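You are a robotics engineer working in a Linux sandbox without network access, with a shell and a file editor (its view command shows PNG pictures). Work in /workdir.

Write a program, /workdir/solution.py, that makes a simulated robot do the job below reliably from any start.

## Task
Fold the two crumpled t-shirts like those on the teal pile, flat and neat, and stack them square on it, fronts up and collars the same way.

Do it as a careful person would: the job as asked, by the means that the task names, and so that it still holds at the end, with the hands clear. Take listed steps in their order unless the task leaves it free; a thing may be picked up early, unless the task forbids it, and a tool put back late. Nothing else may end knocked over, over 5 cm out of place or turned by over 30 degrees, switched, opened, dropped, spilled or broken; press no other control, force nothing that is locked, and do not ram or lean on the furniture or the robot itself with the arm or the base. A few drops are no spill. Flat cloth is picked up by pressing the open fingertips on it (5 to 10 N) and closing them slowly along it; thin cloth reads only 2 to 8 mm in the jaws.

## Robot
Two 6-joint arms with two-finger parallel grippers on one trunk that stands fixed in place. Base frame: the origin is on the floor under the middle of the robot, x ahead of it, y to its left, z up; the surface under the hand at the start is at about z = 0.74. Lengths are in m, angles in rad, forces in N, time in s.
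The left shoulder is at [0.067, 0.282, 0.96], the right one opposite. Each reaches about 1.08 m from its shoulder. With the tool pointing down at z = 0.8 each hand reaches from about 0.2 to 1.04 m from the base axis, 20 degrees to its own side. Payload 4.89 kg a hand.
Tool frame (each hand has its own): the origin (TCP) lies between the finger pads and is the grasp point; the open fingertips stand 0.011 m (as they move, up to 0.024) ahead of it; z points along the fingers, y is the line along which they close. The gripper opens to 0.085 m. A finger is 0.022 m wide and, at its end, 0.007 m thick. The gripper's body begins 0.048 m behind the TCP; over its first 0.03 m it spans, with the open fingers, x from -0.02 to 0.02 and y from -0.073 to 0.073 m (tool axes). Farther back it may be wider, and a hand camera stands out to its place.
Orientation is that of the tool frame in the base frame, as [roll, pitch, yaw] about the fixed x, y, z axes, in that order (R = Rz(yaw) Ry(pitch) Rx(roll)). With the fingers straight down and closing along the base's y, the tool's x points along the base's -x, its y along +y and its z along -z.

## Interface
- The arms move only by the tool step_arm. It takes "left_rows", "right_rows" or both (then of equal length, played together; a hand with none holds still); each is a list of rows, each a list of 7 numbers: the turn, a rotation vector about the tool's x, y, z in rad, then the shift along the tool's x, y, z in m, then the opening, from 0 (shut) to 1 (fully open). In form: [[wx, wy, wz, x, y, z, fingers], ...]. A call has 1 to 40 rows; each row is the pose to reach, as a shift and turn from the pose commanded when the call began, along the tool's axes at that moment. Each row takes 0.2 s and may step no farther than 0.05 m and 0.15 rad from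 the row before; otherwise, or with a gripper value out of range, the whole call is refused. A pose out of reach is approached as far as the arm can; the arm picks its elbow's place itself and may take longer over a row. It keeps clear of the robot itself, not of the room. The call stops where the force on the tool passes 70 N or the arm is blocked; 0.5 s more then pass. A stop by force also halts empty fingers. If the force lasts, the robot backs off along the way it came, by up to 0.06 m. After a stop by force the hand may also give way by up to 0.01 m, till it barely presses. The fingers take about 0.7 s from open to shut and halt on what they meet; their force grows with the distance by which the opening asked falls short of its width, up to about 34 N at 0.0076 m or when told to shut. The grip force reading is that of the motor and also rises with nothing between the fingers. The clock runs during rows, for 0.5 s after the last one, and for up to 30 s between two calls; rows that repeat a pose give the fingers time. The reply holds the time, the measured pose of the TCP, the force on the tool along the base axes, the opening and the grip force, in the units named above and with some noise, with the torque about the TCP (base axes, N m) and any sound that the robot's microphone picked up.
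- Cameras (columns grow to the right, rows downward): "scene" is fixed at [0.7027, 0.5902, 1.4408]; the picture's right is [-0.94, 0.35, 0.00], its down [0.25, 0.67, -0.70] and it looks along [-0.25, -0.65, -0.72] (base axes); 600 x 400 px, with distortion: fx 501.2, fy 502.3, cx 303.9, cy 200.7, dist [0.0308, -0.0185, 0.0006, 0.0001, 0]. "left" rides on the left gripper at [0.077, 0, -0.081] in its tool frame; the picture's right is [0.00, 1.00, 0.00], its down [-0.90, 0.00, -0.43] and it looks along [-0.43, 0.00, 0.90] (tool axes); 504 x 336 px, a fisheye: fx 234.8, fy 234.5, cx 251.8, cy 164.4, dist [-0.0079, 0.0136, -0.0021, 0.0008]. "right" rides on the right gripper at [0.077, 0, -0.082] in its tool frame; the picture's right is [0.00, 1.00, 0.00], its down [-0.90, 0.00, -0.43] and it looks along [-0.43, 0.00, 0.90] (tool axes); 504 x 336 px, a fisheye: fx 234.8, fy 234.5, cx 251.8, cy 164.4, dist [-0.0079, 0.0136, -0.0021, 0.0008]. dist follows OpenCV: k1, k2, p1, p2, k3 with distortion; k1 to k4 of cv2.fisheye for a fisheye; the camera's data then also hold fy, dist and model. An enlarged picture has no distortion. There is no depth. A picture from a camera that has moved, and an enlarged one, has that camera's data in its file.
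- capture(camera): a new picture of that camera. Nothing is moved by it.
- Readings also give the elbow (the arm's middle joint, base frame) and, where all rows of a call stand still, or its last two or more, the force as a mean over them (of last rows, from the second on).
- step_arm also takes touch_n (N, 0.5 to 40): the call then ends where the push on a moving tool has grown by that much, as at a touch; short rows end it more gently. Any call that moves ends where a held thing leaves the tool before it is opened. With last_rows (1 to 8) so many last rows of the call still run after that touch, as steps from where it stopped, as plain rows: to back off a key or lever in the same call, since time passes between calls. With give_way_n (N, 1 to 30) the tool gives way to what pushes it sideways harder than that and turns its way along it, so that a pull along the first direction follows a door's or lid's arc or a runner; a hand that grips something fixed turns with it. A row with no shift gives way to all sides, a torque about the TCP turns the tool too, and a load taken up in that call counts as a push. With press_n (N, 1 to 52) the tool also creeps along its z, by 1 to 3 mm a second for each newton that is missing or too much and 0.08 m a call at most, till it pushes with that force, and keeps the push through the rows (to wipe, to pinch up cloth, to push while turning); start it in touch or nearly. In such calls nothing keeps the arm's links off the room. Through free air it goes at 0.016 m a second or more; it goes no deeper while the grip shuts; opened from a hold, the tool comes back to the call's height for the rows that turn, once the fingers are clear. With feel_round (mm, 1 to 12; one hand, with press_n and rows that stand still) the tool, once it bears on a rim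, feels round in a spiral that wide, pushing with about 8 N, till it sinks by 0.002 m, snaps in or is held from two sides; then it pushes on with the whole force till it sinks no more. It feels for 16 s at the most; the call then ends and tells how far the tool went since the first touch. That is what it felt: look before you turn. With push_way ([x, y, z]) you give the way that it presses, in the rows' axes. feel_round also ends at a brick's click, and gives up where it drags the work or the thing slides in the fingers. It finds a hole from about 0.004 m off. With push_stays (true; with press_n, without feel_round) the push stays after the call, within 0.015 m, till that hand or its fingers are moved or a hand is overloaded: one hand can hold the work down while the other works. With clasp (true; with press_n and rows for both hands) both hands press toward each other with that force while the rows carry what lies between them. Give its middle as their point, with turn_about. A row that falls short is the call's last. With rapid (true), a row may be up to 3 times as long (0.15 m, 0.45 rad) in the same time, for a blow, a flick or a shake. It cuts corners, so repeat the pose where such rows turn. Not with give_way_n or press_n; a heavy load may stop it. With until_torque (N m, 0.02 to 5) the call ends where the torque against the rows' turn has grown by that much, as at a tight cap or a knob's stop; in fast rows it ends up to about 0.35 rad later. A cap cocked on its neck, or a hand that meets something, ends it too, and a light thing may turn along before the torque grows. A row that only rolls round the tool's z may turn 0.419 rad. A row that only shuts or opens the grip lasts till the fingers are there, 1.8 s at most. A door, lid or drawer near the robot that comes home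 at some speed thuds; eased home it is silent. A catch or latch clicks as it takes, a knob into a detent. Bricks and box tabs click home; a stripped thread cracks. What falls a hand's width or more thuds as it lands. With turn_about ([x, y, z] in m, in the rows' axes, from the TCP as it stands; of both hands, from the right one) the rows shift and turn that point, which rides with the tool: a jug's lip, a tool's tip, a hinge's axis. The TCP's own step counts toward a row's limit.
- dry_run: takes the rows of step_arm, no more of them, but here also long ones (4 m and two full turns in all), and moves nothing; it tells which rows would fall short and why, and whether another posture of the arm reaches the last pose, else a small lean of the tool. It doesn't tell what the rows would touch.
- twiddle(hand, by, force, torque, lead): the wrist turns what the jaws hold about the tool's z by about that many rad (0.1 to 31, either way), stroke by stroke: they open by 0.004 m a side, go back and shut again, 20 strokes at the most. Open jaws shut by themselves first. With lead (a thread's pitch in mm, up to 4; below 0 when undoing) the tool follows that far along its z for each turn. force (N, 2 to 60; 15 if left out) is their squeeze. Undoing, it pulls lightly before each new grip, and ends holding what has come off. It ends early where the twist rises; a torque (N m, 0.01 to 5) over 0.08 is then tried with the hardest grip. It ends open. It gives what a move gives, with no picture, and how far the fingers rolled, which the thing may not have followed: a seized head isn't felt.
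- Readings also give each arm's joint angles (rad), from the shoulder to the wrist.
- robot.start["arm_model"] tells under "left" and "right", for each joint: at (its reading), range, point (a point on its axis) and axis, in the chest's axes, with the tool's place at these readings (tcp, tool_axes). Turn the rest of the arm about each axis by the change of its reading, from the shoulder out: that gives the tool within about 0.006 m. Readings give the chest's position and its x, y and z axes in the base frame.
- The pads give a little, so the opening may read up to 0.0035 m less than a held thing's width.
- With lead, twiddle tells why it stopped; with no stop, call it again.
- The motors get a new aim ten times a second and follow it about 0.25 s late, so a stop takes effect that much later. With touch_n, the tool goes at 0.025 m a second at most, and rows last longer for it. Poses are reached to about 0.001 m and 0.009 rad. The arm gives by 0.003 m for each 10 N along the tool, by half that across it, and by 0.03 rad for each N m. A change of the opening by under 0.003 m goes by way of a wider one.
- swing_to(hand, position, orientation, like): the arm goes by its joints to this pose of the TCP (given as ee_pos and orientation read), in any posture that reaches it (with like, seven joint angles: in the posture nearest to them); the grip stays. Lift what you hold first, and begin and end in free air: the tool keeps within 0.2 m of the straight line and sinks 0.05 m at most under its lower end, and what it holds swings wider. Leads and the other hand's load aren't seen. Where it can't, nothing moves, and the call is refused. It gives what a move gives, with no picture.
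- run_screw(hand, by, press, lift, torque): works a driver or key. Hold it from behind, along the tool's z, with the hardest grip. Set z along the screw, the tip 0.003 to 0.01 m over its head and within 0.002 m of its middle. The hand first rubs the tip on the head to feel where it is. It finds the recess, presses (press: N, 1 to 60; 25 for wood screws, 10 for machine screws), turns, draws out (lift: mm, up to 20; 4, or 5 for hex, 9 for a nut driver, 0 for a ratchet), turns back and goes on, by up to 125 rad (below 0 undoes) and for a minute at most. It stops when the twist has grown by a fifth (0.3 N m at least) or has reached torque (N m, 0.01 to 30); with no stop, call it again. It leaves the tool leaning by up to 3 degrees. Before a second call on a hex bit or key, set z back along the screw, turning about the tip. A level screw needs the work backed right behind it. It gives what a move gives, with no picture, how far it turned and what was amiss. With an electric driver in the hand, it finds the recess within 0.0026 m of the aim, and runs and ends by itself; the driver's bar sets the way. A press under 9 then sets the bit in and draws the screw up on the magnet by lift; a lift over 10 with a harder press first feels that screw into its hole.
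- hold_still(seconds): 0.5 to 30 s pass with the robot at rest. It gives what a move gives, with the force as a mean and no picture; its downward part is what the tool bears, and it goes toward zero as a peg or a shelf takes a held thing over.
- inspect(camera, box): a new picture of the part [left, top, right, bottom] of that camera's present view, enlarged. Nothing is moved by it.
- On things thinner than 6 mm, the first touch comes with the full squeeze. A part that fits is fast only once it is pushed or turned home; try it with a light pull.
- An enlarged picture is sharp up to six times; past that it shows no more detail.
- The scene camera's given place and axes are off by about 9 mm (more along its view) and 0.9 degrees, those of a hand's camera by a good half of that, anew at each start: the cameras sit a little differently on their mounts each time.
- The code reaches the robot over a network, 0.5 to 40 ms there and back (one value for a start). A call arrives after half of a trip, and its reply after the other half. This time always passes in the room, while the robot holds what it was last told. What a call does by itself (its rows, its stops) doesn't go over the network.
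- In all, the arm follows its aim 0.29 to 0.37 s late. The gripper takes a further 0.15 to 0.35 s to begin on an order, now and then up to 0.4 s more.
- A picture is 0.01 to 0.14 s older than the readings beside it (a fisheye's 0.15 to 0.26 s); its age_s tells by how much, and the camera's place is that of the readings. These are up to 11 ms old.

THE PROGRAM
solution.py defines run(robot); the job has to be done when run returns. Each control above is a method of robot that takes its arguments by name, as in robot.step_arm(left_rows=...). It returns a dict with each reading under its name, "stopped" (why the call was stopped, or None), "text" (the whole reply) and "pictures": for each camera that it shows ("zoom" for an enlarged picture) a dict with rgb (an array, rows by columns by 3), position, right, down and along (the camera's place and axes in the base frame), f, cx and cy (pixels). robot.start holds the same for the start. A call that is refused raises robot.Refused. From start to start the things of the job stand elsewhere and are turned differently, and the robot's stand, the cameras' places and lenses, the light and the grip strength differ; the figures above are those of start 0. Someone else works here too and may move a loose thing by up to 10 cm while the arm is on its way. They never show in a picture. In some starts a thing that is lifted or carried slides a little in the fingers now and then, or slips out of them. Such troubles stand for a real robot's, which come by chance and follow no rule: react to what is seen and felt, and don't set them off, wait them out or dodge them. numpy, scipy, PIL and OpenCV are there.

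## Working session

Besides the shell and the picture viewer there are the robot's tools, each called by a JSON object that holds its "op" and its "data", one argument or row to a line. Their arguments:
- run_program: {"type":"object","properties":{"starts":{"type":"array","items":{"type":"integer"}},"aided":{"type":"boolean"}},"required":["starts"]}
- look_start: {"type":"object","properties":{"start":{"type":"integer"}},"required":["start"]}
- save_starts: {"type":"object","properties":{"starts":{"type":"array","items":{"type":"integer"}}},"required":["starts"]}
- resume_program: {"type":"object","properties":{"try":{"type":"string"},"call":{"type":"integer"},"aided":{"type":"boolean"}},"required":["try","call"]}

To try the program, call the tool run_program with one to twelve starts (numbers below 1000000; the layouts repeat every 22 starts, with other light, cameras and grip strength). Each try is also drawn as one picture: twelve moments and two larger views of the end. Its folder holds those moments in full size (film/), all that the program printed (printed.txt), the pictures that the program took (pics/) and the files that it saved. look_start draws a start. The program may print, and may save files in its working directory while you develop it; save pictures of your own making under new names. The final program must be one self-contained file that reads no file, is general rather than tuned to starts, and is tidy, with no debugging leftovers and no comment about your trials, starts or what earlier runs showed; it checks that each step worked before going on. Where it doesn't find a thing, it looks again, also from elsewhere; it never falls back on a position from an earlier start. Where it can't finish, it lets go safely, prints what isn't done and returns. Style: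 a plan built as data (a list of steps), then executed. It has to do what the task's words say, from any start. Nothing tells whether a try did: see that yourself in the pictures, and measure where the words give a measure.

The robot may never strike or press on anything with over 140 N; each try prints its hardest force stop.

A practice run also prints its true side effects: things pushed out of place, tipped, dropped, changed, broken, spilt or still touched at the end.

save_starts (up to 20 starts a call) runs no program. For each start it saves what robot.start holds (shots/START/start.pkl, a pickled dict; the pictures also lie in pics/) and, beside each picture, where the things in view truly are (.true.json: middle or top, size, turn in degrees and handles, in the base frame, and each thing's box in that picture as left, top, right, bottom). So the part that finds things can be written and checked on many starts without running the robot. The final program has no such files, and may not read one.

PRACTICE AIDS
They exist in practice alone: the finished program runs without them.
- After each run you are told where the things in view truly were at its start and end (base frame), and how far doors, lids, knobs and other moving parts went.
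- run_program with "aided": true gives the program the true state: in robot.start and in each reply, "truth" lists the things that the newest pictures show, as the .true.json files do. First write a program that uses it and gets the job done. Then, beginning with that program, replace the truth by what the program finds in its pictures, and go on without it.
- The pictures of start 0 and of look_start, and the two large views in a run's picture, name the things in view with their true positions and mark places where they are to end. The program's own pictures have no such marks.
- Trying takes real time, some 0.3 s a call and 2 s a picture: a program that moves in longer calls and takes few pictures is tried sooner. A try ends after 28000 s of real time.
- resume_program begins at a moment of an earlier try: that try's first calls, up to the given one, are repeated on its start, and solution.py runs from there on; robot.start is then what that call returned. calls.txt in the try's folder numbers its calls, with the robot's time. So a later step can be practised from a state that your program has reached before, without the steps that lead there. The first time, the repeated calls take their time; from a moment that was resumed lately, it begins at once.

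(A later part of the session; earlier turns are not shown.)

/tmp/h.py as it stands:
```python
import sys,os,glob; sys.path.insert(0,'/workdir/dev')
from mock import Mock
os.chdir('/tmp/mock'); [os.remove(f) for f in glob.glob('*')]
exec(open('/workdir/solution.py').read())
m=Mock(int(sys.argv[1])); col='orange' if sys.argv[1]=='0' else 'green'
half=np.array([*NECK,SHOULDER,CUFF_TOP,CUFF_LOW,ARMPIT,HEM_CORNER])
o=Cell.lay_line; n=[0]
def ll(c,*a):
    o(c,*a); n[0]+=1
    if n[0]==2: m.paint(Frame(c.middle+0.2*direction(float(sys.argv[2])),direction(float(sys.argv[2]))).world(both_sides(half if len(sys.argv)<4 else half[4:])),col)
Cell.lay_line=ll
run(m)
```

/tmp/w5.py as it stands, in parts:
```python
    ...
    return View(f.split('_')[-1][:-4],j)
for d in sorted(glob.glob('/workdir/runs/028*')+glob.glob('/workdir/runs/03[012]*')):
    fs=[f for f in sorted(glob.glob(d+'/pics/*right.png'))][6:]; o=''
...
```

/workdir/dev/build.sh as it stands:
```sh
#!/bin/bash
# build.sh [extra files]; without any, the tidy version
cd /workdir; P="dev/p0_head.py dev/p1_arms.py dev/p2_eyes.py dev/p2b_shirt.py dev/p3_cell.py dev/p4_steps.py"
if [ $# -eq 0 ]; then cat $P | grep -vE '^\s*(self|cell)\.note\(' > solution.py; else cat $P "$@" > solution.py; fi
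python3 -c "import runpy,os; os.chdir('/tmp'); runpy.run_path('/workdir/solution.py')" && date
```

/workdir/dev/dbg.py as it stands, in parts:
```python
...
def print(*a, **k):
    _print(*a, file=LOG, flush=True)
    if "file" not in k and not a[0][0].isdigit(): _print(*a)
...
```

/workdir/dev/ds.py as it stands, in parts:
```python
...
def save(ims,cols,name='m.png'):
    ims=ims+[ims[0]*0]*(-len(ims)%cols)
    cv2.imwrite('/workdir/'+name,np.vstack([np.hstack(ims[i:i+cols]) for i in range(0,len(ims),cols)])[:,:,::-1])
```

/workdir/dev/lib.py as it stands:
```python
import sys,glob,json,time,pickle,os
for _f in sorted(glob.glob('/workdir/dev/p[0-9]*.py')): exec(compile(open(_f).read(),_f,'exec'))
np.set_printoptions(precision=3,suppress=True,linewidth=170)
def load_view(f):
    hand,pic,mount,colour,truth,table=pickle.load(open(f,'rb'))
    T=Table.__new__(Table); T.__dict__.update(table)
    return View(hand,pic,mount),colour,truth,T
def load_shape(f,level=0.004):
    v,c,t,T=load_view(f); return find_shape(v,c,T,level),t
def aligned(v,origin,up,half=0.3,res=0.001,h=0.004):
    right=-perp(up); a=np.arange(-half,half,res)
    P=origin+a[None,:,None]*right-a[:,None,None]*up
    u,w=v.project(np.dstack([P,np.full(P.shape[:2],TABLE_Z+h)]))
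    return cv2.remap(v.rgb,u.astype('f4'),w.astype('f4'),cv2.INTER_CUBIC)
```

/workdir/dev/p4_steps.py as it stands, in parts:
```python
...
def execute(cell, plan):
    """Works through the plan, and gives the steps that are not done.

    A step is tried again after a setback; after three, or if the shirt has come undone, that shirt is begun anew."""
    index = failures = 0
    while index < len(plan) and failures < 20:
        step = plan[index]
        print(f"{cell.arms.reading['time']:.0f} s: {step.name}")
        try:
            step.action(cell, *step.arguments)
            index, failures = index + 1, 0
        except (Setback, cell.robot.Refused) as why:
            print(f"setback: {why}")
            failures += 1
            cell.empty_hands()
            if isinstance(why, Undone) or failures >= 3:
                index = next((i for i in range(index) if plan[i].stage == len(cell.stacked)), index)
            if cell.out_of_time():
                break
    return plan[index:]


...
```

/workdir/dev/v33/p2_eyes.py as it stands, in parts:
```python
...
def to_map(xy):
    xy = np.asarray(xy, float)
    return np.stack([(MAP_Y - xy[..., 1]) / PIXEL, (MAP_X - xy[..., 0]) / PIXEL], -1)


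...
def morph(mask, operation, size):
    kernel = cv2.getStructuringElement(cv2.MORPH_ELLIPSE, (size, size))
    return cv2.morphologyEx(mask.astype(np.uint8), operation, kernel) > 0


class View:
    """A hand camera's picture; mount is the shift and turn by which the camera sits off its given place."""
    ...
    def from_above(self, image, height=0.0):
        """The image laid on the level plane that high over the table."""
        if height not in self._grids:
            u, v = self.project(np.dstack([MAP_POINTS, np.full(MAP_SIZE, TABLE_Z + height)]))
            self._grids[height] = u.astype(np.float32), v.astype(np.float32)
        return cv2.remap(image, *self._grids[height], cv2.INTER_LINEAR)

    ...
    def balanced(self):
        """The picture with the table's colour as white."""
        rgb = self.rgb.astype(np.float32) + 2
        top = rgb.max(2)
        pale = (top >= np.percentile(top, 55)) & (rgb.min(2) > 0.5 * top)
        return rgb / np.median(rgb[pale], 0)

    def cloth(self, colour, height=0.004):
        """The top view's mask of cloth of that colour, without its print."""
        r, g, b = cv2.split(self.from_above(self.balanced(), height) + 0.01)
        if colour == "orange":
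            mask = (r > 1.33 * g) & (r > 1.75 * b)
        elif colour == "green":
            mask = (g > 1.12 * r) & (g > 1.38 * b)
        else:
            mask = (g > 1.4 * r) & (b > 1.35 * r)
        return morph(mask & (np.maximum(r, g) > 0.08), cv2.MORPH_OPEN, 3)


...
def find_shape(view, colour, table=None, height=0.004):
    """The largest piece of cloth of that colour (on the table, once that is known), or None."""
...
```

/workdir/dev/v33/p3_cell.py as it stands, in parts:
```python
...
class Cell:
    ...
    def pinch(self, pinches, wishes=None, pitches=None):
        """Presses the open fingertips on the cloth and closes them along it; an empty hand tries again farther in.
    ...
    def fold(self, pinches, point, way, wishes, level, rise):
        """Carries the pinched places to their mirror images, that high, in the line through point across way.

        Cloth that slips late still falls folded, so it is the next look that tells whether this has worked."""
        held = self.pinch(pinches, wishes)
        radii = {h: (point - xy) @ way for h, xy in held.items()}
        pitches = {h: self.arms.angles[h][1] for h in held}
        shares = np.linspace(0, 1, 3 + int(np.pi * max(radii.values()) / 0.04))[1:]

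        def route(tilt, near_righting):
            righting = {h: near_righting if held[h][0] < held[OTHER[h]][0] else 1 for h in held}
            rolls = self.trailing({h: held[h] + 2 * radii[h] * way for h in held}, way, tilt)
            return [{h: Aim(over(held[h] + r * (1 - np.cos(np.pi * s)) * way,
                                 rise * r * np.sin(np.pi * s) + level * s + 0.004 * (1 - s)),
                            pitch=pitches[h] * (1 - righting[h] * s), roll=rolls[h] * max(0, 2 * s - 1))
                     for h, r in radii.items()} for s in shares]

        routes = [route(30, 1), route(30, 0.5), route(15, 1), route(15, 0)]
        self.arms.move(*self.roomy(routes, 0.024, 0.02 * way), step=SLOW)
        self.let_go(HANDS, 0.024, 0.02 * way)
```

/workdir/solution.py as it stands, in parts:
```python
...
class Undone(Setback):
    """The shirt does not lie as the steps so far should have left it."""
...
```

{"op": "run_program", "data": {
  "starts": [80,30,84,71,45,26]
}}

```text
start 80: the program ran to its end; ended at 795 s after 351 calls; force stops 0; side effects: none; picture: runs/033_start80/film.png
truly, at the start (base frame, m): orange t-shirt middle [0.794, 0.023, 0.774], its own corners (two of the hem, then the upper outer ends) [[0.709, 0.022, 0.742], [0.782, 0.028, 0.741], [0.823, -0.083, 0.741], [0.744, 0.096, 0.741]], the middle of its top edge [0.869, -0.008, 0.745], 19% lying open; green t-shirt middle [0.879, -0.287, 0.778], its own corners (two of the hem, then the upper outer ends) [[0.858, -0.329, 0.741], [0.856, -0.276, 0.742], [0.917, -0.21, 0.749], [0.911, -0.353, 0.741]], the middle of its top edge [0.873, -0.256, 0.813], 17% lying open; folded class t-shirt middle [0.68, -0.539, 0.771], turned -89.0 degrees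; folded class t-shirt middle [0.69, -0.535, 0.75], turned -91.0 degrees
truly, at the end (base frame, m): orange t-shirt middle [0.689, -0.564, 0.817], its own corners (two of the hem, then the upper outer ends) [[0.79, -0.469, 0.77], [0.778, -0.601, 0.799], [0.732, -0.512, 0.824], [0.735, -0.6, 0.811]], the middle of its top edge [0.788, -0.591, 0.797], 27% lying open; green t-shirt middle [0.677, -0.57, 0.792], its own corners (two of the hem, then the upper outer ends) [[0.788, -0.556, 0.789], [0.79, -0.605, 0.789], [0.683, -0.57, 0.794], [0.703, -0.595, 0.79]], the middle of its top edge [0.78, -0.58, 0.79], 25% lying open; folded class t-shirt middle [0.674, -0.553, 0.771], turned -91.0 degrees
0 s: find the pile and the shirts
9 s: put the second shirt aside
29 s: lay the first shirt flat
158 s: fold one side of the first shirt
171 s: fold the other side of the first shirt
184 s: fold the first shirt in half
199 s: turn the first shirt to suit the pile
213 s: have the pile within reach
234 s: lay the first shirt on the pile
253 s: check the first shirt on the pile
the green shirt lies 12 mm and -1 degrees off the pile, and juts out by 2 mm
256 s: have the pile in its place
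275 s: lay the second shirt flat
398 s: fold one side of the second shirt
412 s: fold the other side of the second shirt
425 s: fold the second shirt in half
438 s: turn the second shirt to suit the pile
451 s: have the pile within reach
473 s: lay the second shirt on the pile
492 s: check the second shirt on the pile
the orange shirt lies 11 mm and -9 degrees off the pile, and juts out by 24 mm
setback: it does not lie neat and square on the pile
495 s: lay the second shirt flat
656 s: fold one side of the second shirt
669 s: fold the other side of the second shirt
684 s: fold the second shirt in half
698 s: turn the second shirt to suit the pile
711 s: have the pile within reach
734 s: lay the second shirt on the pile
752 s: check the second shirt on the pile
the orange shirt lies 18 mm and -5 degrees off the pile, and juts out by 10 mm
754 s: have the pile in its place
setback: the pile is not back in its place
774 s: have the pile in its place
setback: the pile is not back in its place
784 s: have the pile in its place
done

start 30: the program ran to its end; ended at 511 s after 243 calls; force stops 1, the hardest at 70 N; side effects: none; picture: runs/033_start30/film.png
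truly, at the start (base frame, m): orange t-shirt middle [0.565, 0.108, 0.774], its own corners (two of the hem, then the upper outer ends) [[0.483, 0.088, 0.742], [0.553, 0.11, 0.741], [0.618, 0.012, 0.741], [0.499, 0.167, 0.741]], the middle of its top edge [0.645, 0.096, 0.745], 18% lying open; green t-shirt middle [0.577, -0.146, 0.778], its own corners (two of the hem, then the upper outer ends) [[0.564, -0.191, 0.741], [0.552, -0.139, 0.742], [0.599, -0.063, 0.749], [0.621, -0.205, 0.741]], the middle of its top edge [0.565, -0.117, 0.813], 17% lying open
truly, at the end (base frame, m): orange t-shirt middle [0.382, -0.443, 0.818], its own corners (two of the hem, then the upper outer ends) [[0.489, -0.385, 0.804], [0.482, -0.481, 0.794], [0.418, -0.472, 0.813], [0.396, -0.368, 0.822]], the middle of its top edge [0.483, -0.452, 0.803], 24% lying open; green t-shirt middle [0.366, -0.437, 0.793], its own corners (two of the hem, then the upper outer ends) [[0.463, -0.379, 0.793], [0.462, -0.477, 0.788], [0.393, -0.379, 0.797], [0.4, -0.488, 0.792]], the middle of its top edge [0.476, -0.452, 0.783], 25% lying open; folded class t-shirt middle [0.38, -0.44, 0.771], turned -89.0 degrees; folded class t-shirt middle [0.39, -0.436, 0.75], turned -91.0 degrees
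0 s: find the pile and the shirts
9 s: put the second shirt aside
33 s: lay the first shirt flat
191 s: fold one side of the first shirt
203 s: fold the other side of the first shirt
216 s: fold the first shirt in half
230 s: turn the first shirt to suit the pile
243 s: have the pile within reach
245 s: lay the first shirt on the pile
264 s: check the first shirt on the pile
the green shirt lies 3 mm and -3 degrees off the pile, and juts out by 3 mm
267 s: have the pile in its place
267 s: lay the second shirt flat
435 s: fold one side of the second shirt
446 s: fold the other side of the second shirt
458 s: fold the second shirt in half
472 s: turn the second shirt to suit the pile
485 s: have the pile within reach
487 s: lay the second shirt on the pile
507 s: check the second shirt on the pile
the orange shirt lies 10 mm and -2 degrees off the pile, and juts out by 7 mm
510 s: have the pile in its place
done

start 84: the program ran to its end; ended at 406 s after 197 calls; force stops 0; side effects: none; picture: runs/033_start84/film.png
truly, at the start (base frame, m): orange t-shirt middle [0.862, 0.294, 0.774], its own corners (two of the hem, then the upper outer ends) [[0.779, 0.311, 0.742], [0.852, 0.301, 0.741], [0.869, 0.185, 0.741], [0.828, 0.376, 0.741]], the middle of its top edge [0.93, 0.249, 0.745], 18% lying open; green t-shirt middle [0.897, -0.099, 0.778], its own corners (two of the hem, then the upper outer ends) [[0.893, -0.145, 0.741], [0.871, -0.096, 0.742], [0.904, -0.013, 0.749], [0.951, -0.148, 0.741]], the middle of its top edge [0.88, -0.072, 0.813], 17% lying open; folded class t-shirt middle [0.68, -0.34, 0.771], turned -89.0 degrees; folded class t-shirt middle [0.69, -0.336, 0.75], turned -91.0 degrees
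truly, at the end (base frame, m): orange t-shirt middle [0.688, -0.336, 0.822], its own corners (two of the hem, then the upper outer ends) [[0.796, -0.277, 0.796], [0.798, -0.377, 0.793], [0.711, -0.382, 0.815], [0.713, -0.279, 0.823]], the middle of its top edge [0.784, -0.344, 0.805], 24% lying open; green t-shirt middle [0.677, -0.342, 0.795], its own corners (two of the hem, then the upper outer ends) [[0.777, -0.299, 0.792], [0.779, -0.397, 0.786], [0.714, -0.376, 0.792], [0.702, -0.289, 0.795]], the middle of its top edge [0.785, -0.35, 0.783], 25% lying open; folded class t-shirt middle [0.68, -0.34, 0.771], turned -89.0 degrees; folded class t-shirt middle [0.69, -0.336, 0.75], turned -91.0 degrees
0 s: find the pile and the shirts
9 s: put the second shirt aside
29 s: lay the first shirt flat
178 s: fold one side of the first shirt
189 s: fold the other side of the first shirt
203 s: fold the first shirt in half
216 s: turn the first shirt to suit the pile
218 s: have the pile within reach
220 s: lay the first shirt on the pile
240 s: check the first shirt on the pile
the green shirt lies 12 mm and -3 degrees off the pile, and juts out by 10 mm
243 s: have the pile in its place
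243 s: lay the second shirt flat
327 s: fold one side of the second shirt
339 s: fold the other side of the second shirt
353 s: fold the second shirt in half
367 s: turn the second shirt to suit the pile
381 s: have the pile within reach
383 s: lay the second shirt on the pile
402 s: check the second shirt on the pile
the orange shirt lies 13 mm and -2 degrees off the pile, and juts out by 4 mm
405 s: have the pile in its place
done

start 71: the program ran to its end; ended at 575 s after 281 calls; force stops 1, the hardest at 70 N; side effects: none; picture: runs/033_start71/film.png
truly, at the start (base frame, m): orange t-shirt middle [0.583, 0.074, 0.774], its own corners (two of the hem, then the upper outer ends) [[0.499, 0.078, 0.742], [0.572, 0.08, 0.741], [0.607, -0.033, 0.741], [0.537, 0.149, 0.741]], the middle of its top edge [0.657, 0.04, 0.745], 18% lying open; green t-shirt middle [0.495, -0.251, 0.778], its own corners (two of the hem, then the upper outer ends) [[0.477, -0.294, 0.741], [0.472, -0.241, 0.742], [0.528, -0.171, 0.749], [0.532, -0.314, 0.741]], the middle of its top edge [0.488, -0.22, 0.813], 17% lying open; folded class t-shirt middle [0.38, -0.54, 0.771], turned -89.0 degrees
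truly, at the end (base frame, m): orange t-shirt middle [0.381, -0.546, 0.818], its own corners (two of the hem, then the upper outer ends) [[0.472, -0.51, 0.802], [0.476, -0.599, 0.807], [0.388, -0.553, 0.811], [0.418, -0.488, 0.811]], the middle of its top edge [0.482, -0.557, 0.8], 26% lying open; green t-shirt middle [0.376, -0.537, 0.793], its own corners (two of the hem, then the upper outer ends) [[0.479, -0.474, 0.789], [0.482, -0.603, 0.79], [0.378, -0.59, 0.789], [0.386, -0.475, 0.791]], the middle of its top edge [0.48, -0.545, 0.786], 26% lying open; folded class t-shirt middle [0.38, -0.54, 0.771], turned -89.0 degrees; folded class t-shirt middle [0.39, -0.535, 0.75], turned -91.0 degrees
0 s: find the pile and the shirts
9 s: put the second shirt aside
30 s: lay the first shirt flat
147 s: fold one side of the first shirt
158 s: fold the other side of the first shirt
170 s: fold the first shirt in half
186 s: turn the first shirt to suit the pile
199 s: have the pile within reach
201 s: lay the first shirt on the pile
220 s: check the first shirt on the pile
the green shirt lies 12 mm and 2 degrees off the pile, and juts out by 10 mm
224 s: have the pile in its place
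224 s: lay the second shirt flat
297 s: fold one side of the second shirt
308 s: fold the other side of the second shirt
321 s: fold the second shirt in half
334 s: turn the second shirt to suit the pile
336 s: have the pile within reach
338 s: lay the second shirt on the pile
358 s: check the second shirt on the pile
the orange shirt lies 24 mm and -2 degrees off the pile, and juts out by 11 mm
setback: it does not lie neat and square on the pile
361 s: lay the second shirt flat
510 s: fold one side of the second shirt
521 s: fold the other side of the second shirt
533 s: fold the second shirt in half
547 s: turn the second shirt to suit the pile
549 s: have the pile within reach
551 s: lay the second shirt on the pile
571 s: check the second shirt on the pile
the orange shirt lies 15 mm and 1 degrees off the pile, and juts out by 5 mm
574 s: have the pile in its place
done

start 45: the program ran to its end; ended at 380 s after 187 calls; force stops 0; side effects: none; picture: runs/033_start45/film.png
truly, at the start (base frame, m): orange t-shirt middle [0.619, 0.195, 0.774], its own corners (two of the hem, then the upper outer ends) [[0.538, 0.22, 0.742], [0.609, 0.203, 0.741], [0.615, 0.085, 0.741], [0.592, 0.279, 0.741]], the middle of its top edge [0.681, 0.144, 0.745], 18% lying open; green t-shirt middle [0.647, -0.168, 0.778], its own corners (two of the hem, then the upper outer ends) [[0.635, -0.214, 0.741], [0.622, -0.162, 0.742], [0.667, -0.085, 0.749], [0.693, -0.226, 0.741]], the middle of its top edge [0.635, -0.139, 0.813], 17% lying open; folded class t-shirt middle [0.48, -0.44, 0.771], turned -89.0 degrees; folded class t-shirt middle [0.49, -0.436, 0.75], turned -91.0 degrees
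truly, at the end (base frame, m): orange t-shirt middle [0.483, -0.438, 0.82], its own corners (two of the hem, then the upper outer ends) [[0.585, -0.395, 0.804], [0.578, -0.465, 0.792], [0.52, -0.369, 0.826], [0.493, -0.483, 0.819]], the middle of its top edge [0.584, -0.451, 0.803], 24% lying open; green t-shirt middle [0.474, -0.442, 0.794], its own corners (two of the hem, then the upper outer ends) [[0.579, -0.41, 0.786], [0.583, -0.481, 0.787], [0.478, -0.481, 0.79], [0.499, -0.383, 0.793]], the middle of its top edge [0.576, -0.46, 0.785], 25% lying open; folded class t-shirt middle [0.48, -0.44, 0.771], turned -89.0 degrees; folded class t-shirt middle [0.49, -0.436, 0.75], turned -91.0 degrees
0 s: find the pile and the shirts
9 s: put the second shirt aside
28 s: lay the first shirt flat
111 s: fold one side of the first shirt
122 s: fold the other side of the first shirt
134 s: fold the first shirt in half
149 s: turn the first shirt to suit the pile
163 s: have the pile within reach
165 s: lay the first shirt on the pile
184 s: check the first shirt on the pile
the green shirt lies 12 mm and -7 degrees off the pile, and juts out by 13 mm
187 s: have the pile in its place
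187 s: lay the second shirt flat
312 s: fold one side of the second shirt
323 s: fold the other side of the second shirt
336 s: fold the second shirt in half
350 s: turn the second shirt to suit the pile
352 s: have the pile within reach
354 s: lay the second shirt on the pile
375 s: check the second shirt on the pile
the orange shirt lies 10 mm and -3 degrees off the pile, and juts out by 2 mm
378 s: have the pile in its place
done

start 26: the program crashed; ended at 314 s after 150 calls; force stops 0; side effects: tee orange is still touched; picture: runs/033_start26/film.png
truly, at the start (base frame, m): orange t-shirt middle [0.708, 0.199, 0.774], its own corners (two of the hem, then the upper outer ends) [[0.623, 0.199, 0.742], [0.696, 0.204, 0.741], [0.736, 0.093, 0.741], [0.658, 0.272, 0.741]], the middle of its top edge [0.783, 0.169, 0.745], 19% lying open; green t-shirt middle [0.709, -0.196, 0.778], its own corners (two of the hem, then the upper outer ends) [[0.715, -0.242, 0.741], [0.684, -0.199, 0.742], [0.697, -0.111, 0.749], [0.773, -0.233, 0.741]], the middle of its top edge [0.687, -0.174, 0.813], 17% lying open; folded class t-shirt middle [0.48, -0.44, 0.771], turned -89.0 degrees; folded class t-shirt middle [0.49, -0.436, 0.75], turned -91.0 degrees
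truly, at the end (base frame, m): orange t-shirt middle [0.584, 0.004, 0.75], its own corners (two of the hem, then the upper outer ends) [[0.369, -0.012, 0.769], [0.378, -0.008, 0.753], [0.671, 0.023, 0.758], [0.681, -0.038, 0.76]], the middle of its top edge [0.76, 0.018, 0.742], 41% lying open; green t-shirt middle [0.472, -0.443, 0.797], its own corners (two of the hem, then the upper outer ends) [[0.551, -0.423, 0.784], [0.57, -0.489, 0.788], [0.503, -0.514, 0.801], [0.506, -0.404, 0.79]], the middle of its top edge [0.582, -0.439, 0.783], 25% lying open; folded class t-shirt middle [0.49, -0.436, 0.75], turned -91.0 degrees; folded class t-shirt middle [0.48, -0.44, 0.771], turned -89.0 degrees
0 s: find the pile and the shirts
9 s: put the second shirt aside
30 s: lay the first shirt flat
114 s: fold one side of the first shirt
124 s: fold the other side of the first shirt
138 s: fold the first shirt in half
153 s: turn the first shirt to suit the pile
166 s: have the pile within reach
169 s: lay the first shirt on the pile
190 s: check the first shirt on the pile
the green shirt lies 4 mm and -1 degrees off the pile, and juts out by -0 mm
192 s: have the pile in its place
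192 s: lay the second shirt flat
281 s: fold one side of the second shirt
293 s: fold the other side of the second shirt
307 s: fold the second shirt in half
Traceback (most recent call last):
  File "solution.py", line 1420, in run
    left_over = execute(cell, make_plan())
  File "solution.py", line 1405, in execute
    step.action(cell, *step.arguments)
    ~~~~~~~~~~~^^^^^^^^^^^^^^^^^^^^^^^
  File "solution.py", line 1194, in fold_in_half
    cell.fold(by_side([edge_pinch(point, frame.up, 0.028, height=0.003) for point in lower_corners(shape, frame)]),
    ~~~~~~~~~^^^^^^^^^^^^^^^^^^^^^^^^^^^^^^^^^^^^^^^^^^^^^^^^^^^^^^^^^^^^^^^^^^^^^^^^^^^^^^^^^^^^^^^^^^^^^^^^^^^^^^
  File "solution.py", line 960, in fold
    shares = np.linspace(0, 1, 3 + int(np.pi * max(radii.values()) / 0.04))[1:]
             ~~~~~~~~~~~^^^^^^^^^^^^^^^^^^^^^^^^^^^^^^^^^^^^^^^^^^^^^^^^^^^
ValueError: Number of samples, -5, must be non-negative.
```

```bash
cd /workdir; tail -8 runs/033_start26/calls.txt; ls runs/033_start26/pics | tail -5; cat > /tmp/c1.py <<'E'
exec(open('/workdir/dev/lib.py').read())
from PIL import Image
def load(f):
    j=json.load(open(f[:-4]+'.json')); j['rgb']=np.array(Image.open(f).convert('RGB')); j.setdefault('f',j.get('fx'))
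    return View(f.split('_')[-1][:-4],j)
fs=[f for f in sorted(glob.glob('/workdir/runs/033_start26/pics/*.png')) if 'scene' not in f][-3:]
ims=[]
for f in fs:
    v=load(f); s=find_shape(v,'orange'); print(f,s.area,s.centre)
    top=v.from_above(v.rgb,0.004).copy(); 
    cv2.polylines(top,[np.rint(to_map(s.outline)).astype(np.int32)],True,(0,0,255),1)
    c=np.rint(to_map(s.centre)).astype(int); ims.append(cv2.resize(top[c[1]-130:c[1]+130,c[0]-130:c[0]+130],None,fx=2,fy=2))
Image.fromarray(np.hstack(ims)).save('/workdir/m.png')
E
python3 /tmp/c1.py
```

```text
143 300.9 s step_arm
144 300.9 s dry_run
145 303.7 s step_arm
146 306.7 s step_arm
147 308.5 s step_arm
148 308.5 s capture
149 310.9 s step_arm
150 313.6 s step_arm
164_left.png
172_left.json
172_left.png
180_right.json
180_right.png
/workdir/runs/033_start26/pics/164_left.png 0.129188 [ 0.554 -0.   ]
/workdir/runs/033_start26/pics/172_left.png 0.09472 [ 0.551 -0.043]
/workdir/runs/033_start26/pics/180_right.png 0.046844 [ 0.522 -0.008]
```

View /workdir/m.png

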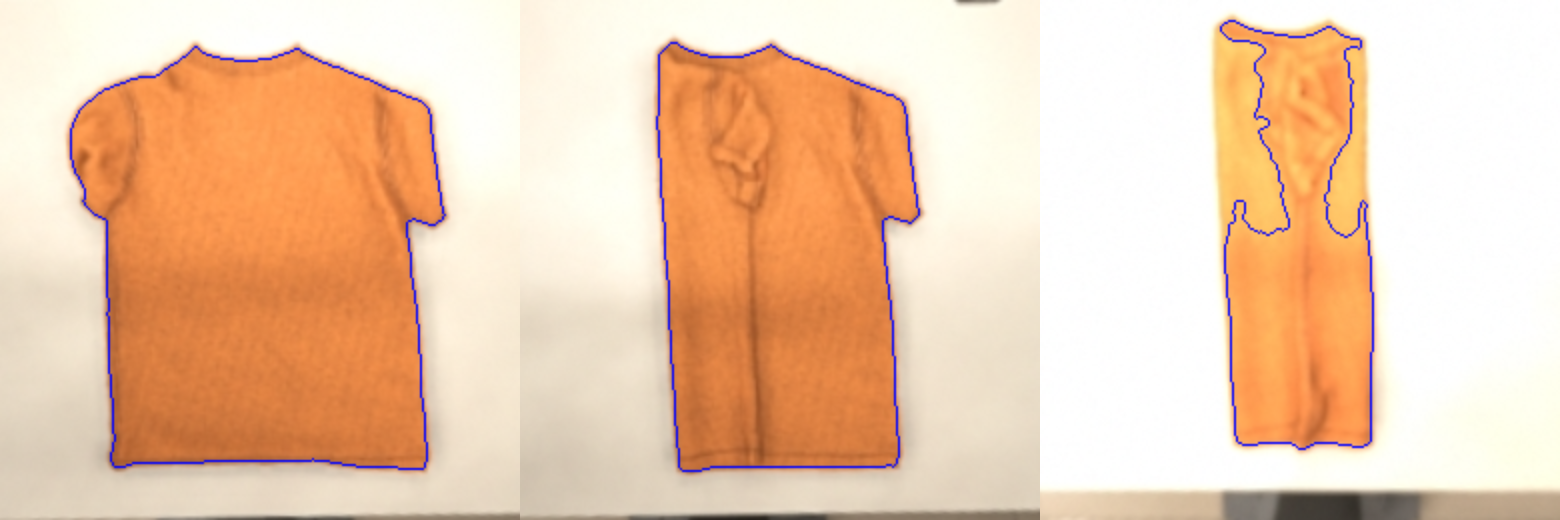

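```bash
cd /workdir; for d in runs/021* runs/022* runs/023* runs/026* runs/019* runs/033*; do echo "$d born $(stat -c %w $d | cut -c12-19) end $(stat -c %y $d/printed.txt | cut -c12-19) $(tail -1 $d/calls.txt | cut -c1-20)"; done; cat > /tmp/c2.py <<'E'
exec(open('/workdir/dev/lib.py').read())
from PIL import Image
def load(f):
    j=json.load(open(f[:-4]+'.json')); j['rgb']=np.array(Image.open(f).convert('RGB')); j.setdefault('f',j.get('fx'))
    return View(f.split('_')[-1][:-4],j)
v=load('/workdir/runs/033_start26/pics/180_right.png')
raw=v.from_above(v.rgb,0.004); bal=v.from_above(v.balanced(),0.004)
for xy in [(0.68,0.05),(0.65,0.05),(0.62,0.05),(0.6,0.04),(0.62,-0.06),(0.58,-0.05),(0.5,0.03),(0.42,0.0),(0.6,0.2),(0.3,0.2)]:
    c=np.rint(to_map(xy)).astype(int); b=bal[c[1],c[0]]+0.01; print(xy,raw[c[1],c[0]],(b[0]/b[1]).round(2),(b[0]/b[2]).round(2))
c=np.rint(to_map((0.62,0.09))).astype(int); print(raw[c[1],c[0]:c[0]+20].tolist())
E
python3 /tmp/c2.py; grep -n "stop" runs/033_start30/calls.txt runs/033_start71/calls.txt | head; python3 dev/fin.py 033
```

```text
runs/021_start14 born 00:22:21 end 00:23:32 34 43.9 s step_arm
runs/022_start27 born 00:26:52 end 00:41:40 95 176.0 s capture
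runs/023_start36 born 00:43:15 end 01:01:33 115 240.9 s capture
runs/026_start31 born 03:10:44 end 03:16:27 85 148.4 s step_arm
runs/026_start36 born 03:10:44 end 03:15:13 85 151.1 s step_arm
runs/019_start13 born 22:36:27 end 22:36:28 141 9.0 s dry_run
runs/019_start14 born 22:36:24 end 22:36:25 138 4.4 s dry_run
runs/019_start3 born 22:36:29 end 22:36:29 132 5.0 s dry_run
runs/033_start26 born 10:31:51 end 11:18:14 150 313.6 s step_arm
runs/033_start30 born 10:31:51 end 11:39:56 243 511.0 s step_arm
runs/033_start45 born 10:31:52 end 11:26:46 187 379.6 s step_arm
runs/033_start71 born 10:31:52 end 11:45:02 281 574.8 s step_arm
runs/033_start80 born 10:31:52 end 12:09:25 351 795.3 s step_arm
runs/033_start84 born 10:31:51 end 11:28:40 197 406.2 s step_arm
(0.68, 0.05) [255 202 107] 1.26 2.33
(0.65, 0.05) [255 195 101] 1.3 2.45
(0.62, 0.05) [255 205 109] 1.24 2.29
(0.6, 0.04) [255 202 107] 1.26 2.33
(0.62, -0.06) [255 206 110] 1.24 2.27
(0.58, -0.05) [255 203 108] 1.25 2.32
(0.5, 0.03) [255 169  89] 1.49 2.78
(0.42, 0.0) [254 154  80] 1.63 3.04
(0.6, 0.2) [253 254 253] 1.0 1.0
(0.3, 0.2) [255 255 253] 1.0 1.01
[[255, 255, 255], [254, 255, 255], [254, 255, 254], [254, 254, 252], [255, 255, 249], [255, 255, 238], [255, 245, 209], [252, 226, 170], [246, 205, 130], [249, 200, 113], [254, 204, 111], [255, 207, 111], [255, 208, 111], [255, 206, 110], [255, 205, 109], [254, 199, 105], [254, 198, 104], [254, 197, 103], [254, 199, 103], [255, 202, 107]]
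(1700, 3060)
```

View /workdir/m.png

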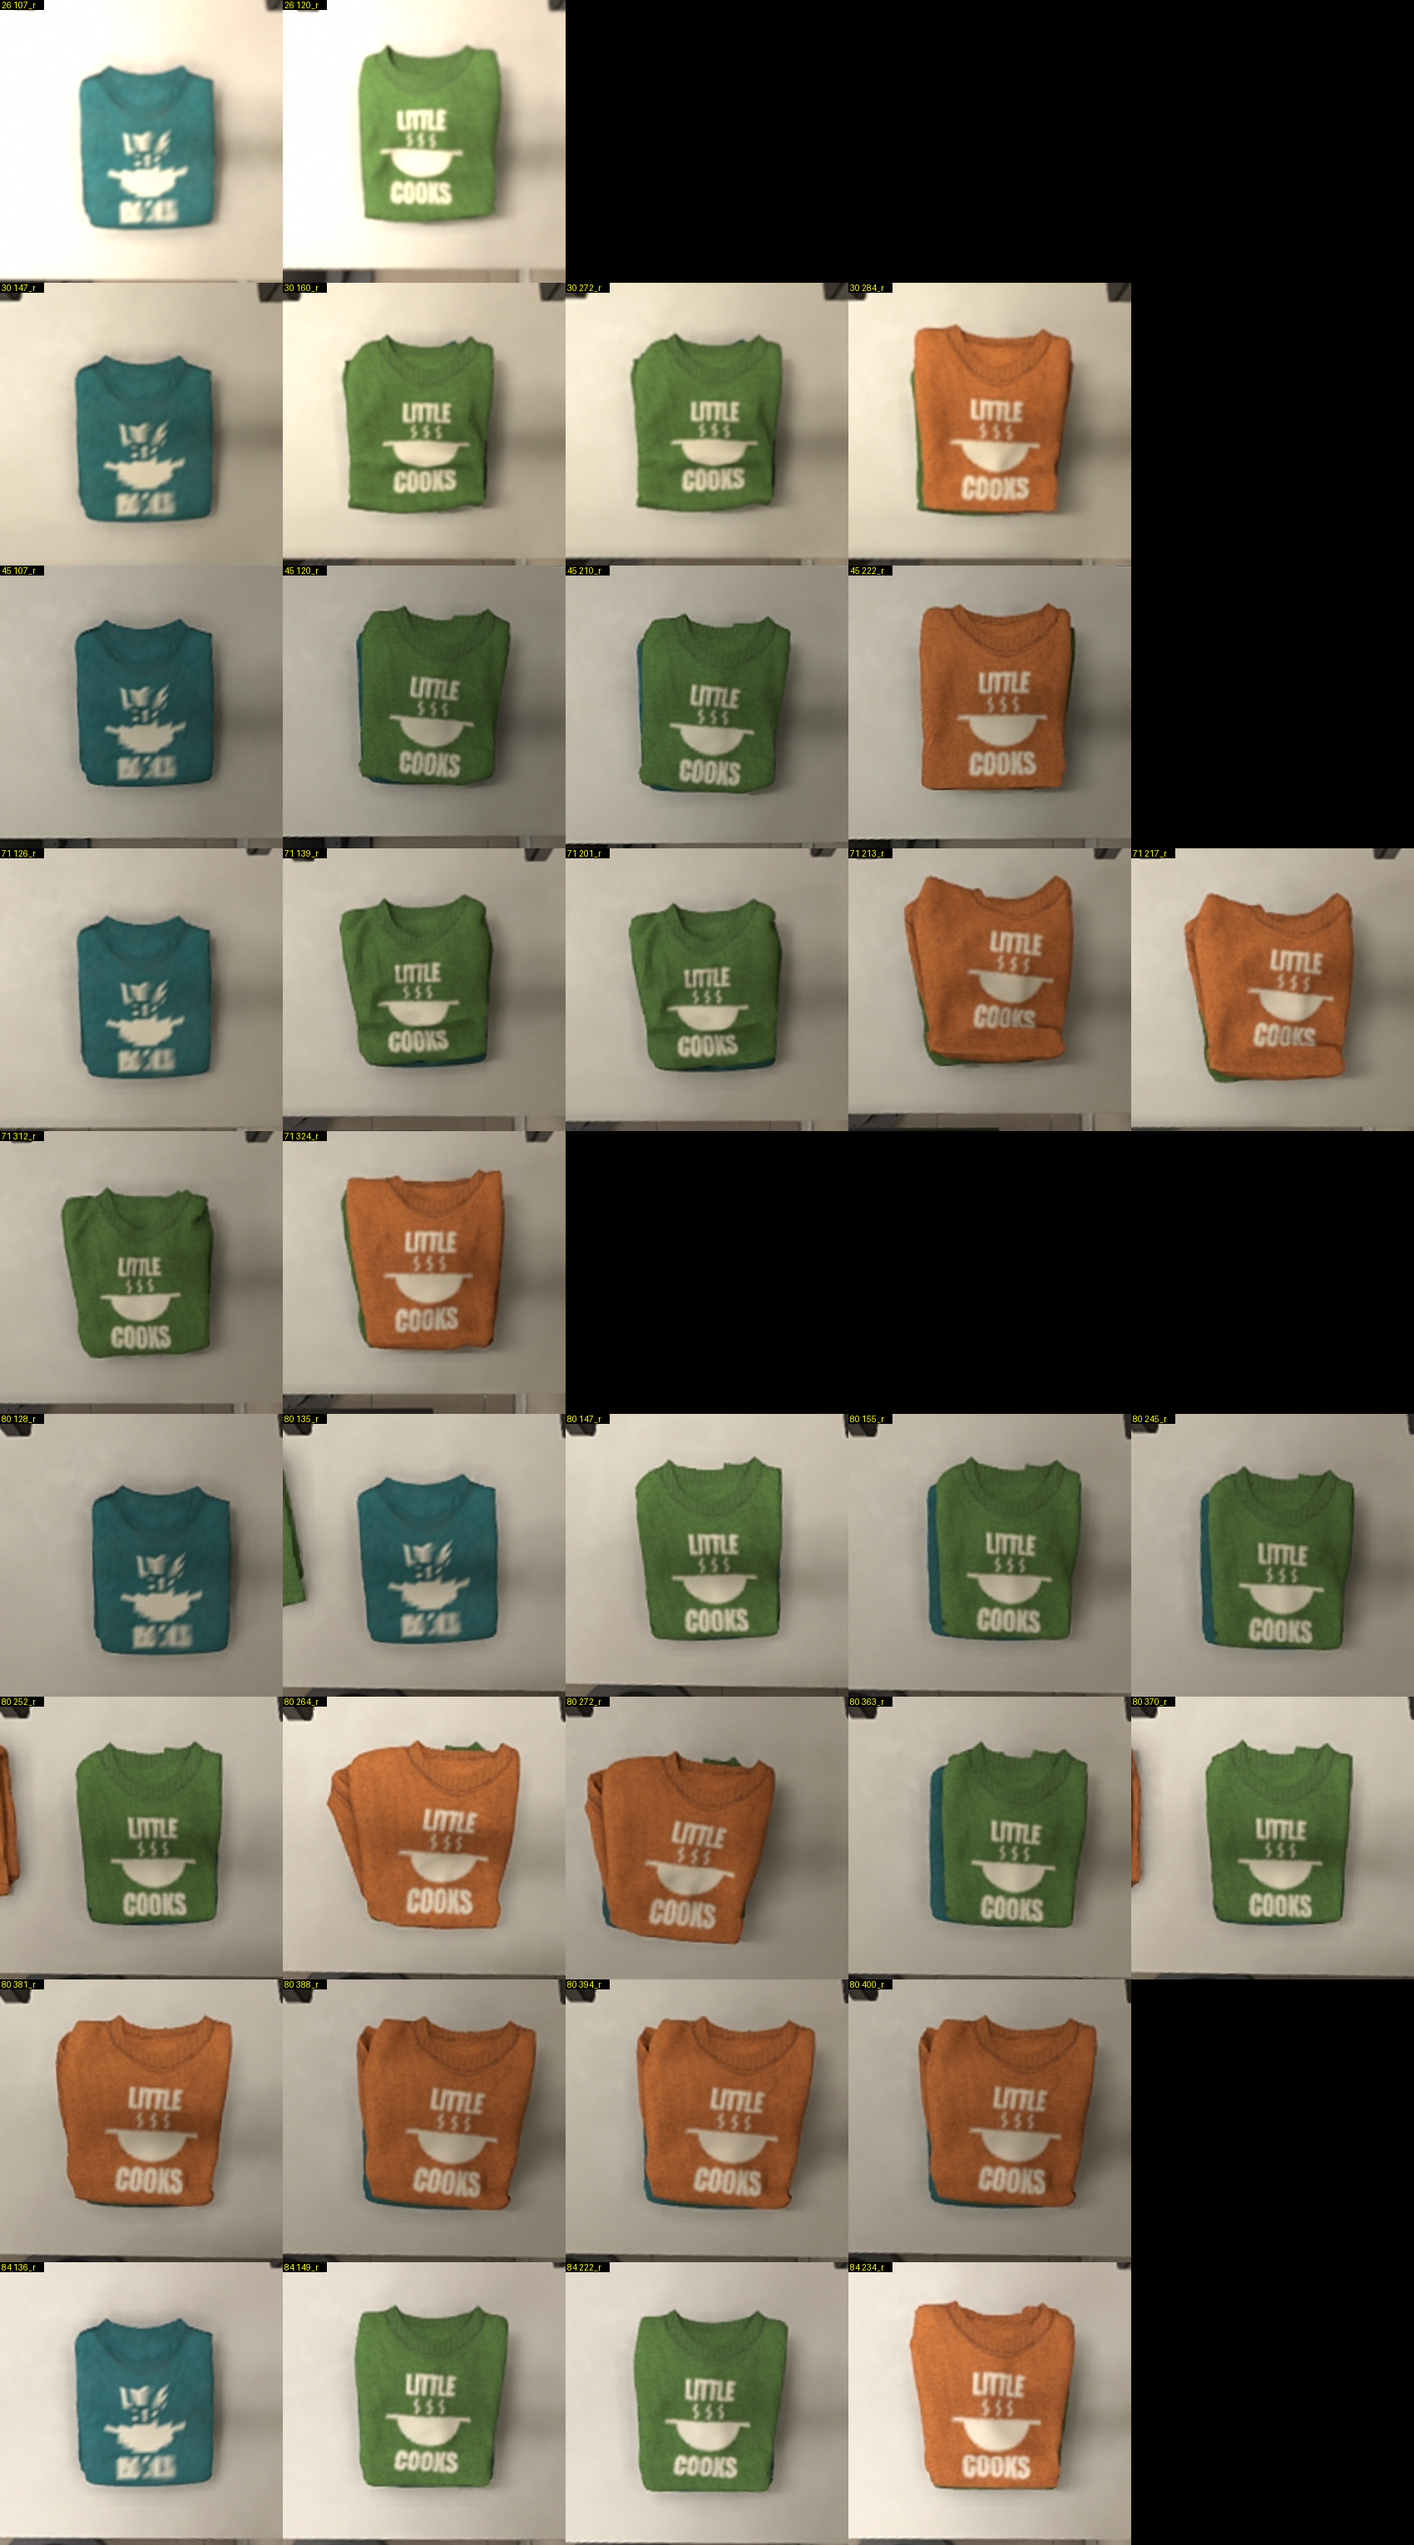

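```bash
cd /workdir; cat > /tmp/e34.py <<'E'
def sub(f,a,b):
    s=open(f).read(); assert s.count(a)==1,(f,a,s.count(a)); open(f,'w').write(s.replace(a,b))
sub('dev/p2_eyes.py','''        if colour == "orange":
            mask = (r > 1.33 * g) & (r > 1.75 * b)
''','''        if colour == "orange":  # it shows as yellow where its red is overexposed
            overexposed = self.from_above(self.rgb, height)[..., 0] > 240
            mask = ((r > 1.33 * g) & (r > 1.75 * b)) | (overexposed & (r > 0.97 * g) & (g > 1.55 * b))
''')
sub('dev/p3_cell.py','''        held = self.pinch(pinches, wishes)
        radii =''','''        if min((point - p.xy) @ way for p in pinches.values()) < 0.01:
            raise Undone("the edge to fold does not lie beyond the line of the fold")
        held = self.pinch(pinches, wishes)
        radii =''')
sub('dev/p4_steps.py','''        except (Setback, cell.robot.Refused) as why:''','''        except (Setback, cell.robot.Refused, ValueError, IndexError) as why:  # the last two: an outline too odd to use''')
E
python3 /tmp/e34.py && dev/build.sh && diff solution.py dev/v33/solution.py; awk 'length>120' solution.py | wc -l
cat > /tmp/c3.py <<'E'
exec(open('/workdir/dev/lib.py').read())
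from PIL import Image
import time
def load(f):
    j=json.load(open(f[:-4]+'.json')); j['rgb']=np.array(Image.open(f).convert('RGB')); j.setdefault('f',j.get('fx'))
    return View(f.split('_')[-1][:-4],j)
fs=[f for f in sorted(glob.glob('/workdir/runs/03*/pics/*.png')+glob.glob('/workdir/runs/028*/pics/*.png')+glob.glob('/workdir/shots/*/pics/*.png')) if 'scene' not in f and 'zoom' not in f]
n=0; t=time.time(); out=[]
for f in fs[int(sys.argv[1])::2]:
    v=load(f); r,g,b=cv2.split(v.balanced()+0.01)
    add=(v.rgb[...,0]>240)&(r>0.97*g)&(g>1.55*b)&~((r>1.33*g)&(r>1.75*b))
    k=morph(add,cv2.MORPH_OPEN,2).sum(); n+=1
    if k>15: print(f[9:],k,add.sum())
print(n,time.time()-t)
E
(timeout 100 python3 /tmp/c3.py 0 > /tmp/o0 & timeout 100 python3 /tmp/c3.py 1 > /tmp/o1; wait); cat /tmp/o0 /tmp/o1; python3 /tmp/c1.py
```

```text
317,319c317,318
<         if colour == "orange":  # it shows as yellow where its red is overexposed
<             overexposed = self.from_above(self.rgb, height)[..., 0] > 240
<             mask = ((r > 1.33 * g) & (r > 1.75 * b)) | (overexposed & (r > 0.97 * g) & (g > 1.55 * b))
---
>         if colour == "orange":
>             mask = (r > 1.33 * g) & (r > 1.75 * b)
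958,959d956
<         if min((point - p.xy) @ way for p in pinches.values()) < 0.01:
<             raise Undone("the edge to fold does not lie beyond the line of the fold")
1410c1407
<         except (Setback, cell.robot.Refused, ValueError, IndexError) as why:  # the last two: an outline too odd to use
---
>         except (Setback, cell.robot.Refused) as why:
0
runs/032_start76/pics/313_left.png 519 526
runs/032_start76/pics/317_left.png 75 106
runs/033_start26/pics/180_right.png 2272 2315
735 23.459179639816284
runs/033_start26/pics/003_right.png 139 150
runs/033_start26/pics/016_right.png 182 190
734 22.949483394622803
/workdir/runs/033_start26/pics/164_left.png 0.129188 [ 0.554 -0.   ]
/workdir/runs/033_start26/pics/172_left.png 0.09472 [ 0.551 -0.043]
/workdir/runs/033_start26/pics/180_right.png 0.060183999999999994 [ 0.548 -0.003]
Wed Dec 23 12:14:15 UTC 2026
```

View /workdir/m.png

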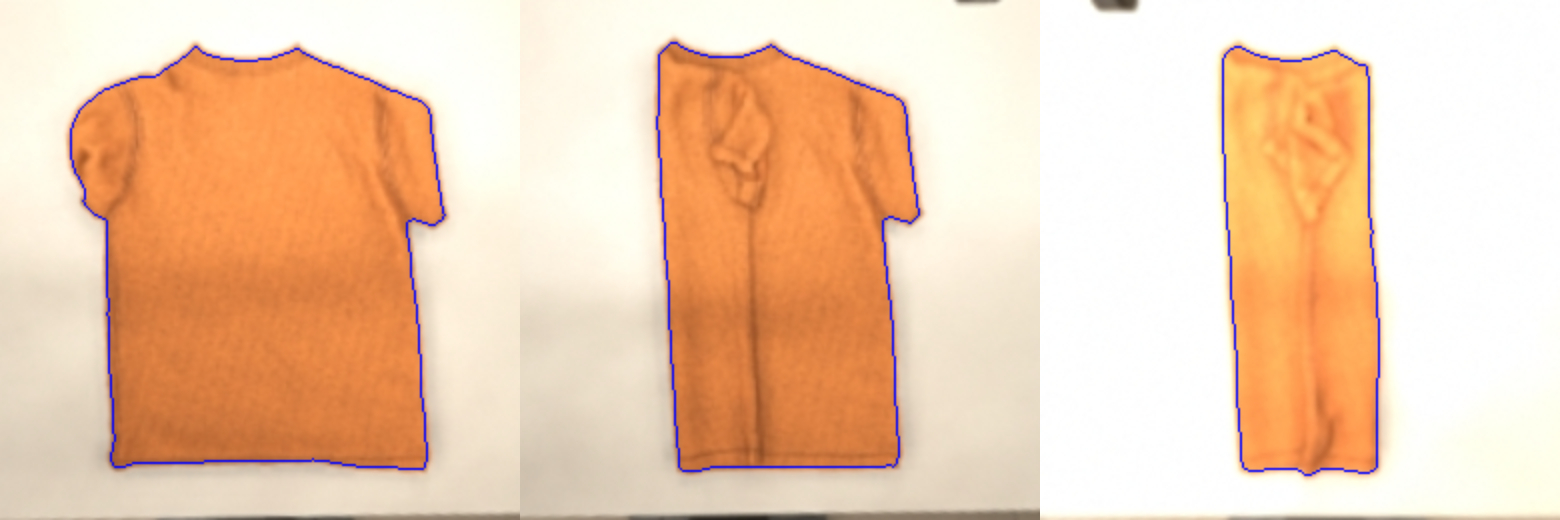

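```bash
cd /workdir; sed -i "s#glob.glob('/workdir/runs/028\*')+glob.glob('/workdir/runs/03\[012\]\*')#glob.glob('/workdir/runs/033*')#" /tmp/w5.py; (python3 /tmp/w5.py > /tmp/o0 &) ; cp solution.py /tmp/tidy34.py; dev/build.sh dev/dbg.py; timeout 60 python3 dev/h.py 13 180 2>&1 | tail -25; dev/build.sh; cmp solution.py /tmp/tidy34.py && echo tidy; sleep 3; cat /tmp/o0
```

```text
   !! t=59 clearance 0.053 {'left': 0, 'right': 15} {'left': [0.82, 0.3, 0.74], 'right': [0.55, 0.37, 0.75]}
   !! t=62 clearance 0.061 {'left': 0, 'right': 15} {'left': [0.82, 0.28, 0.75], 'right': [0.55, 0.35, 0.75]}
done
mock time 101
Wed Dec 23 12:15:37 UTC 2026
tidy
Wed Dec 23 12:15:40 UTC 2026
```

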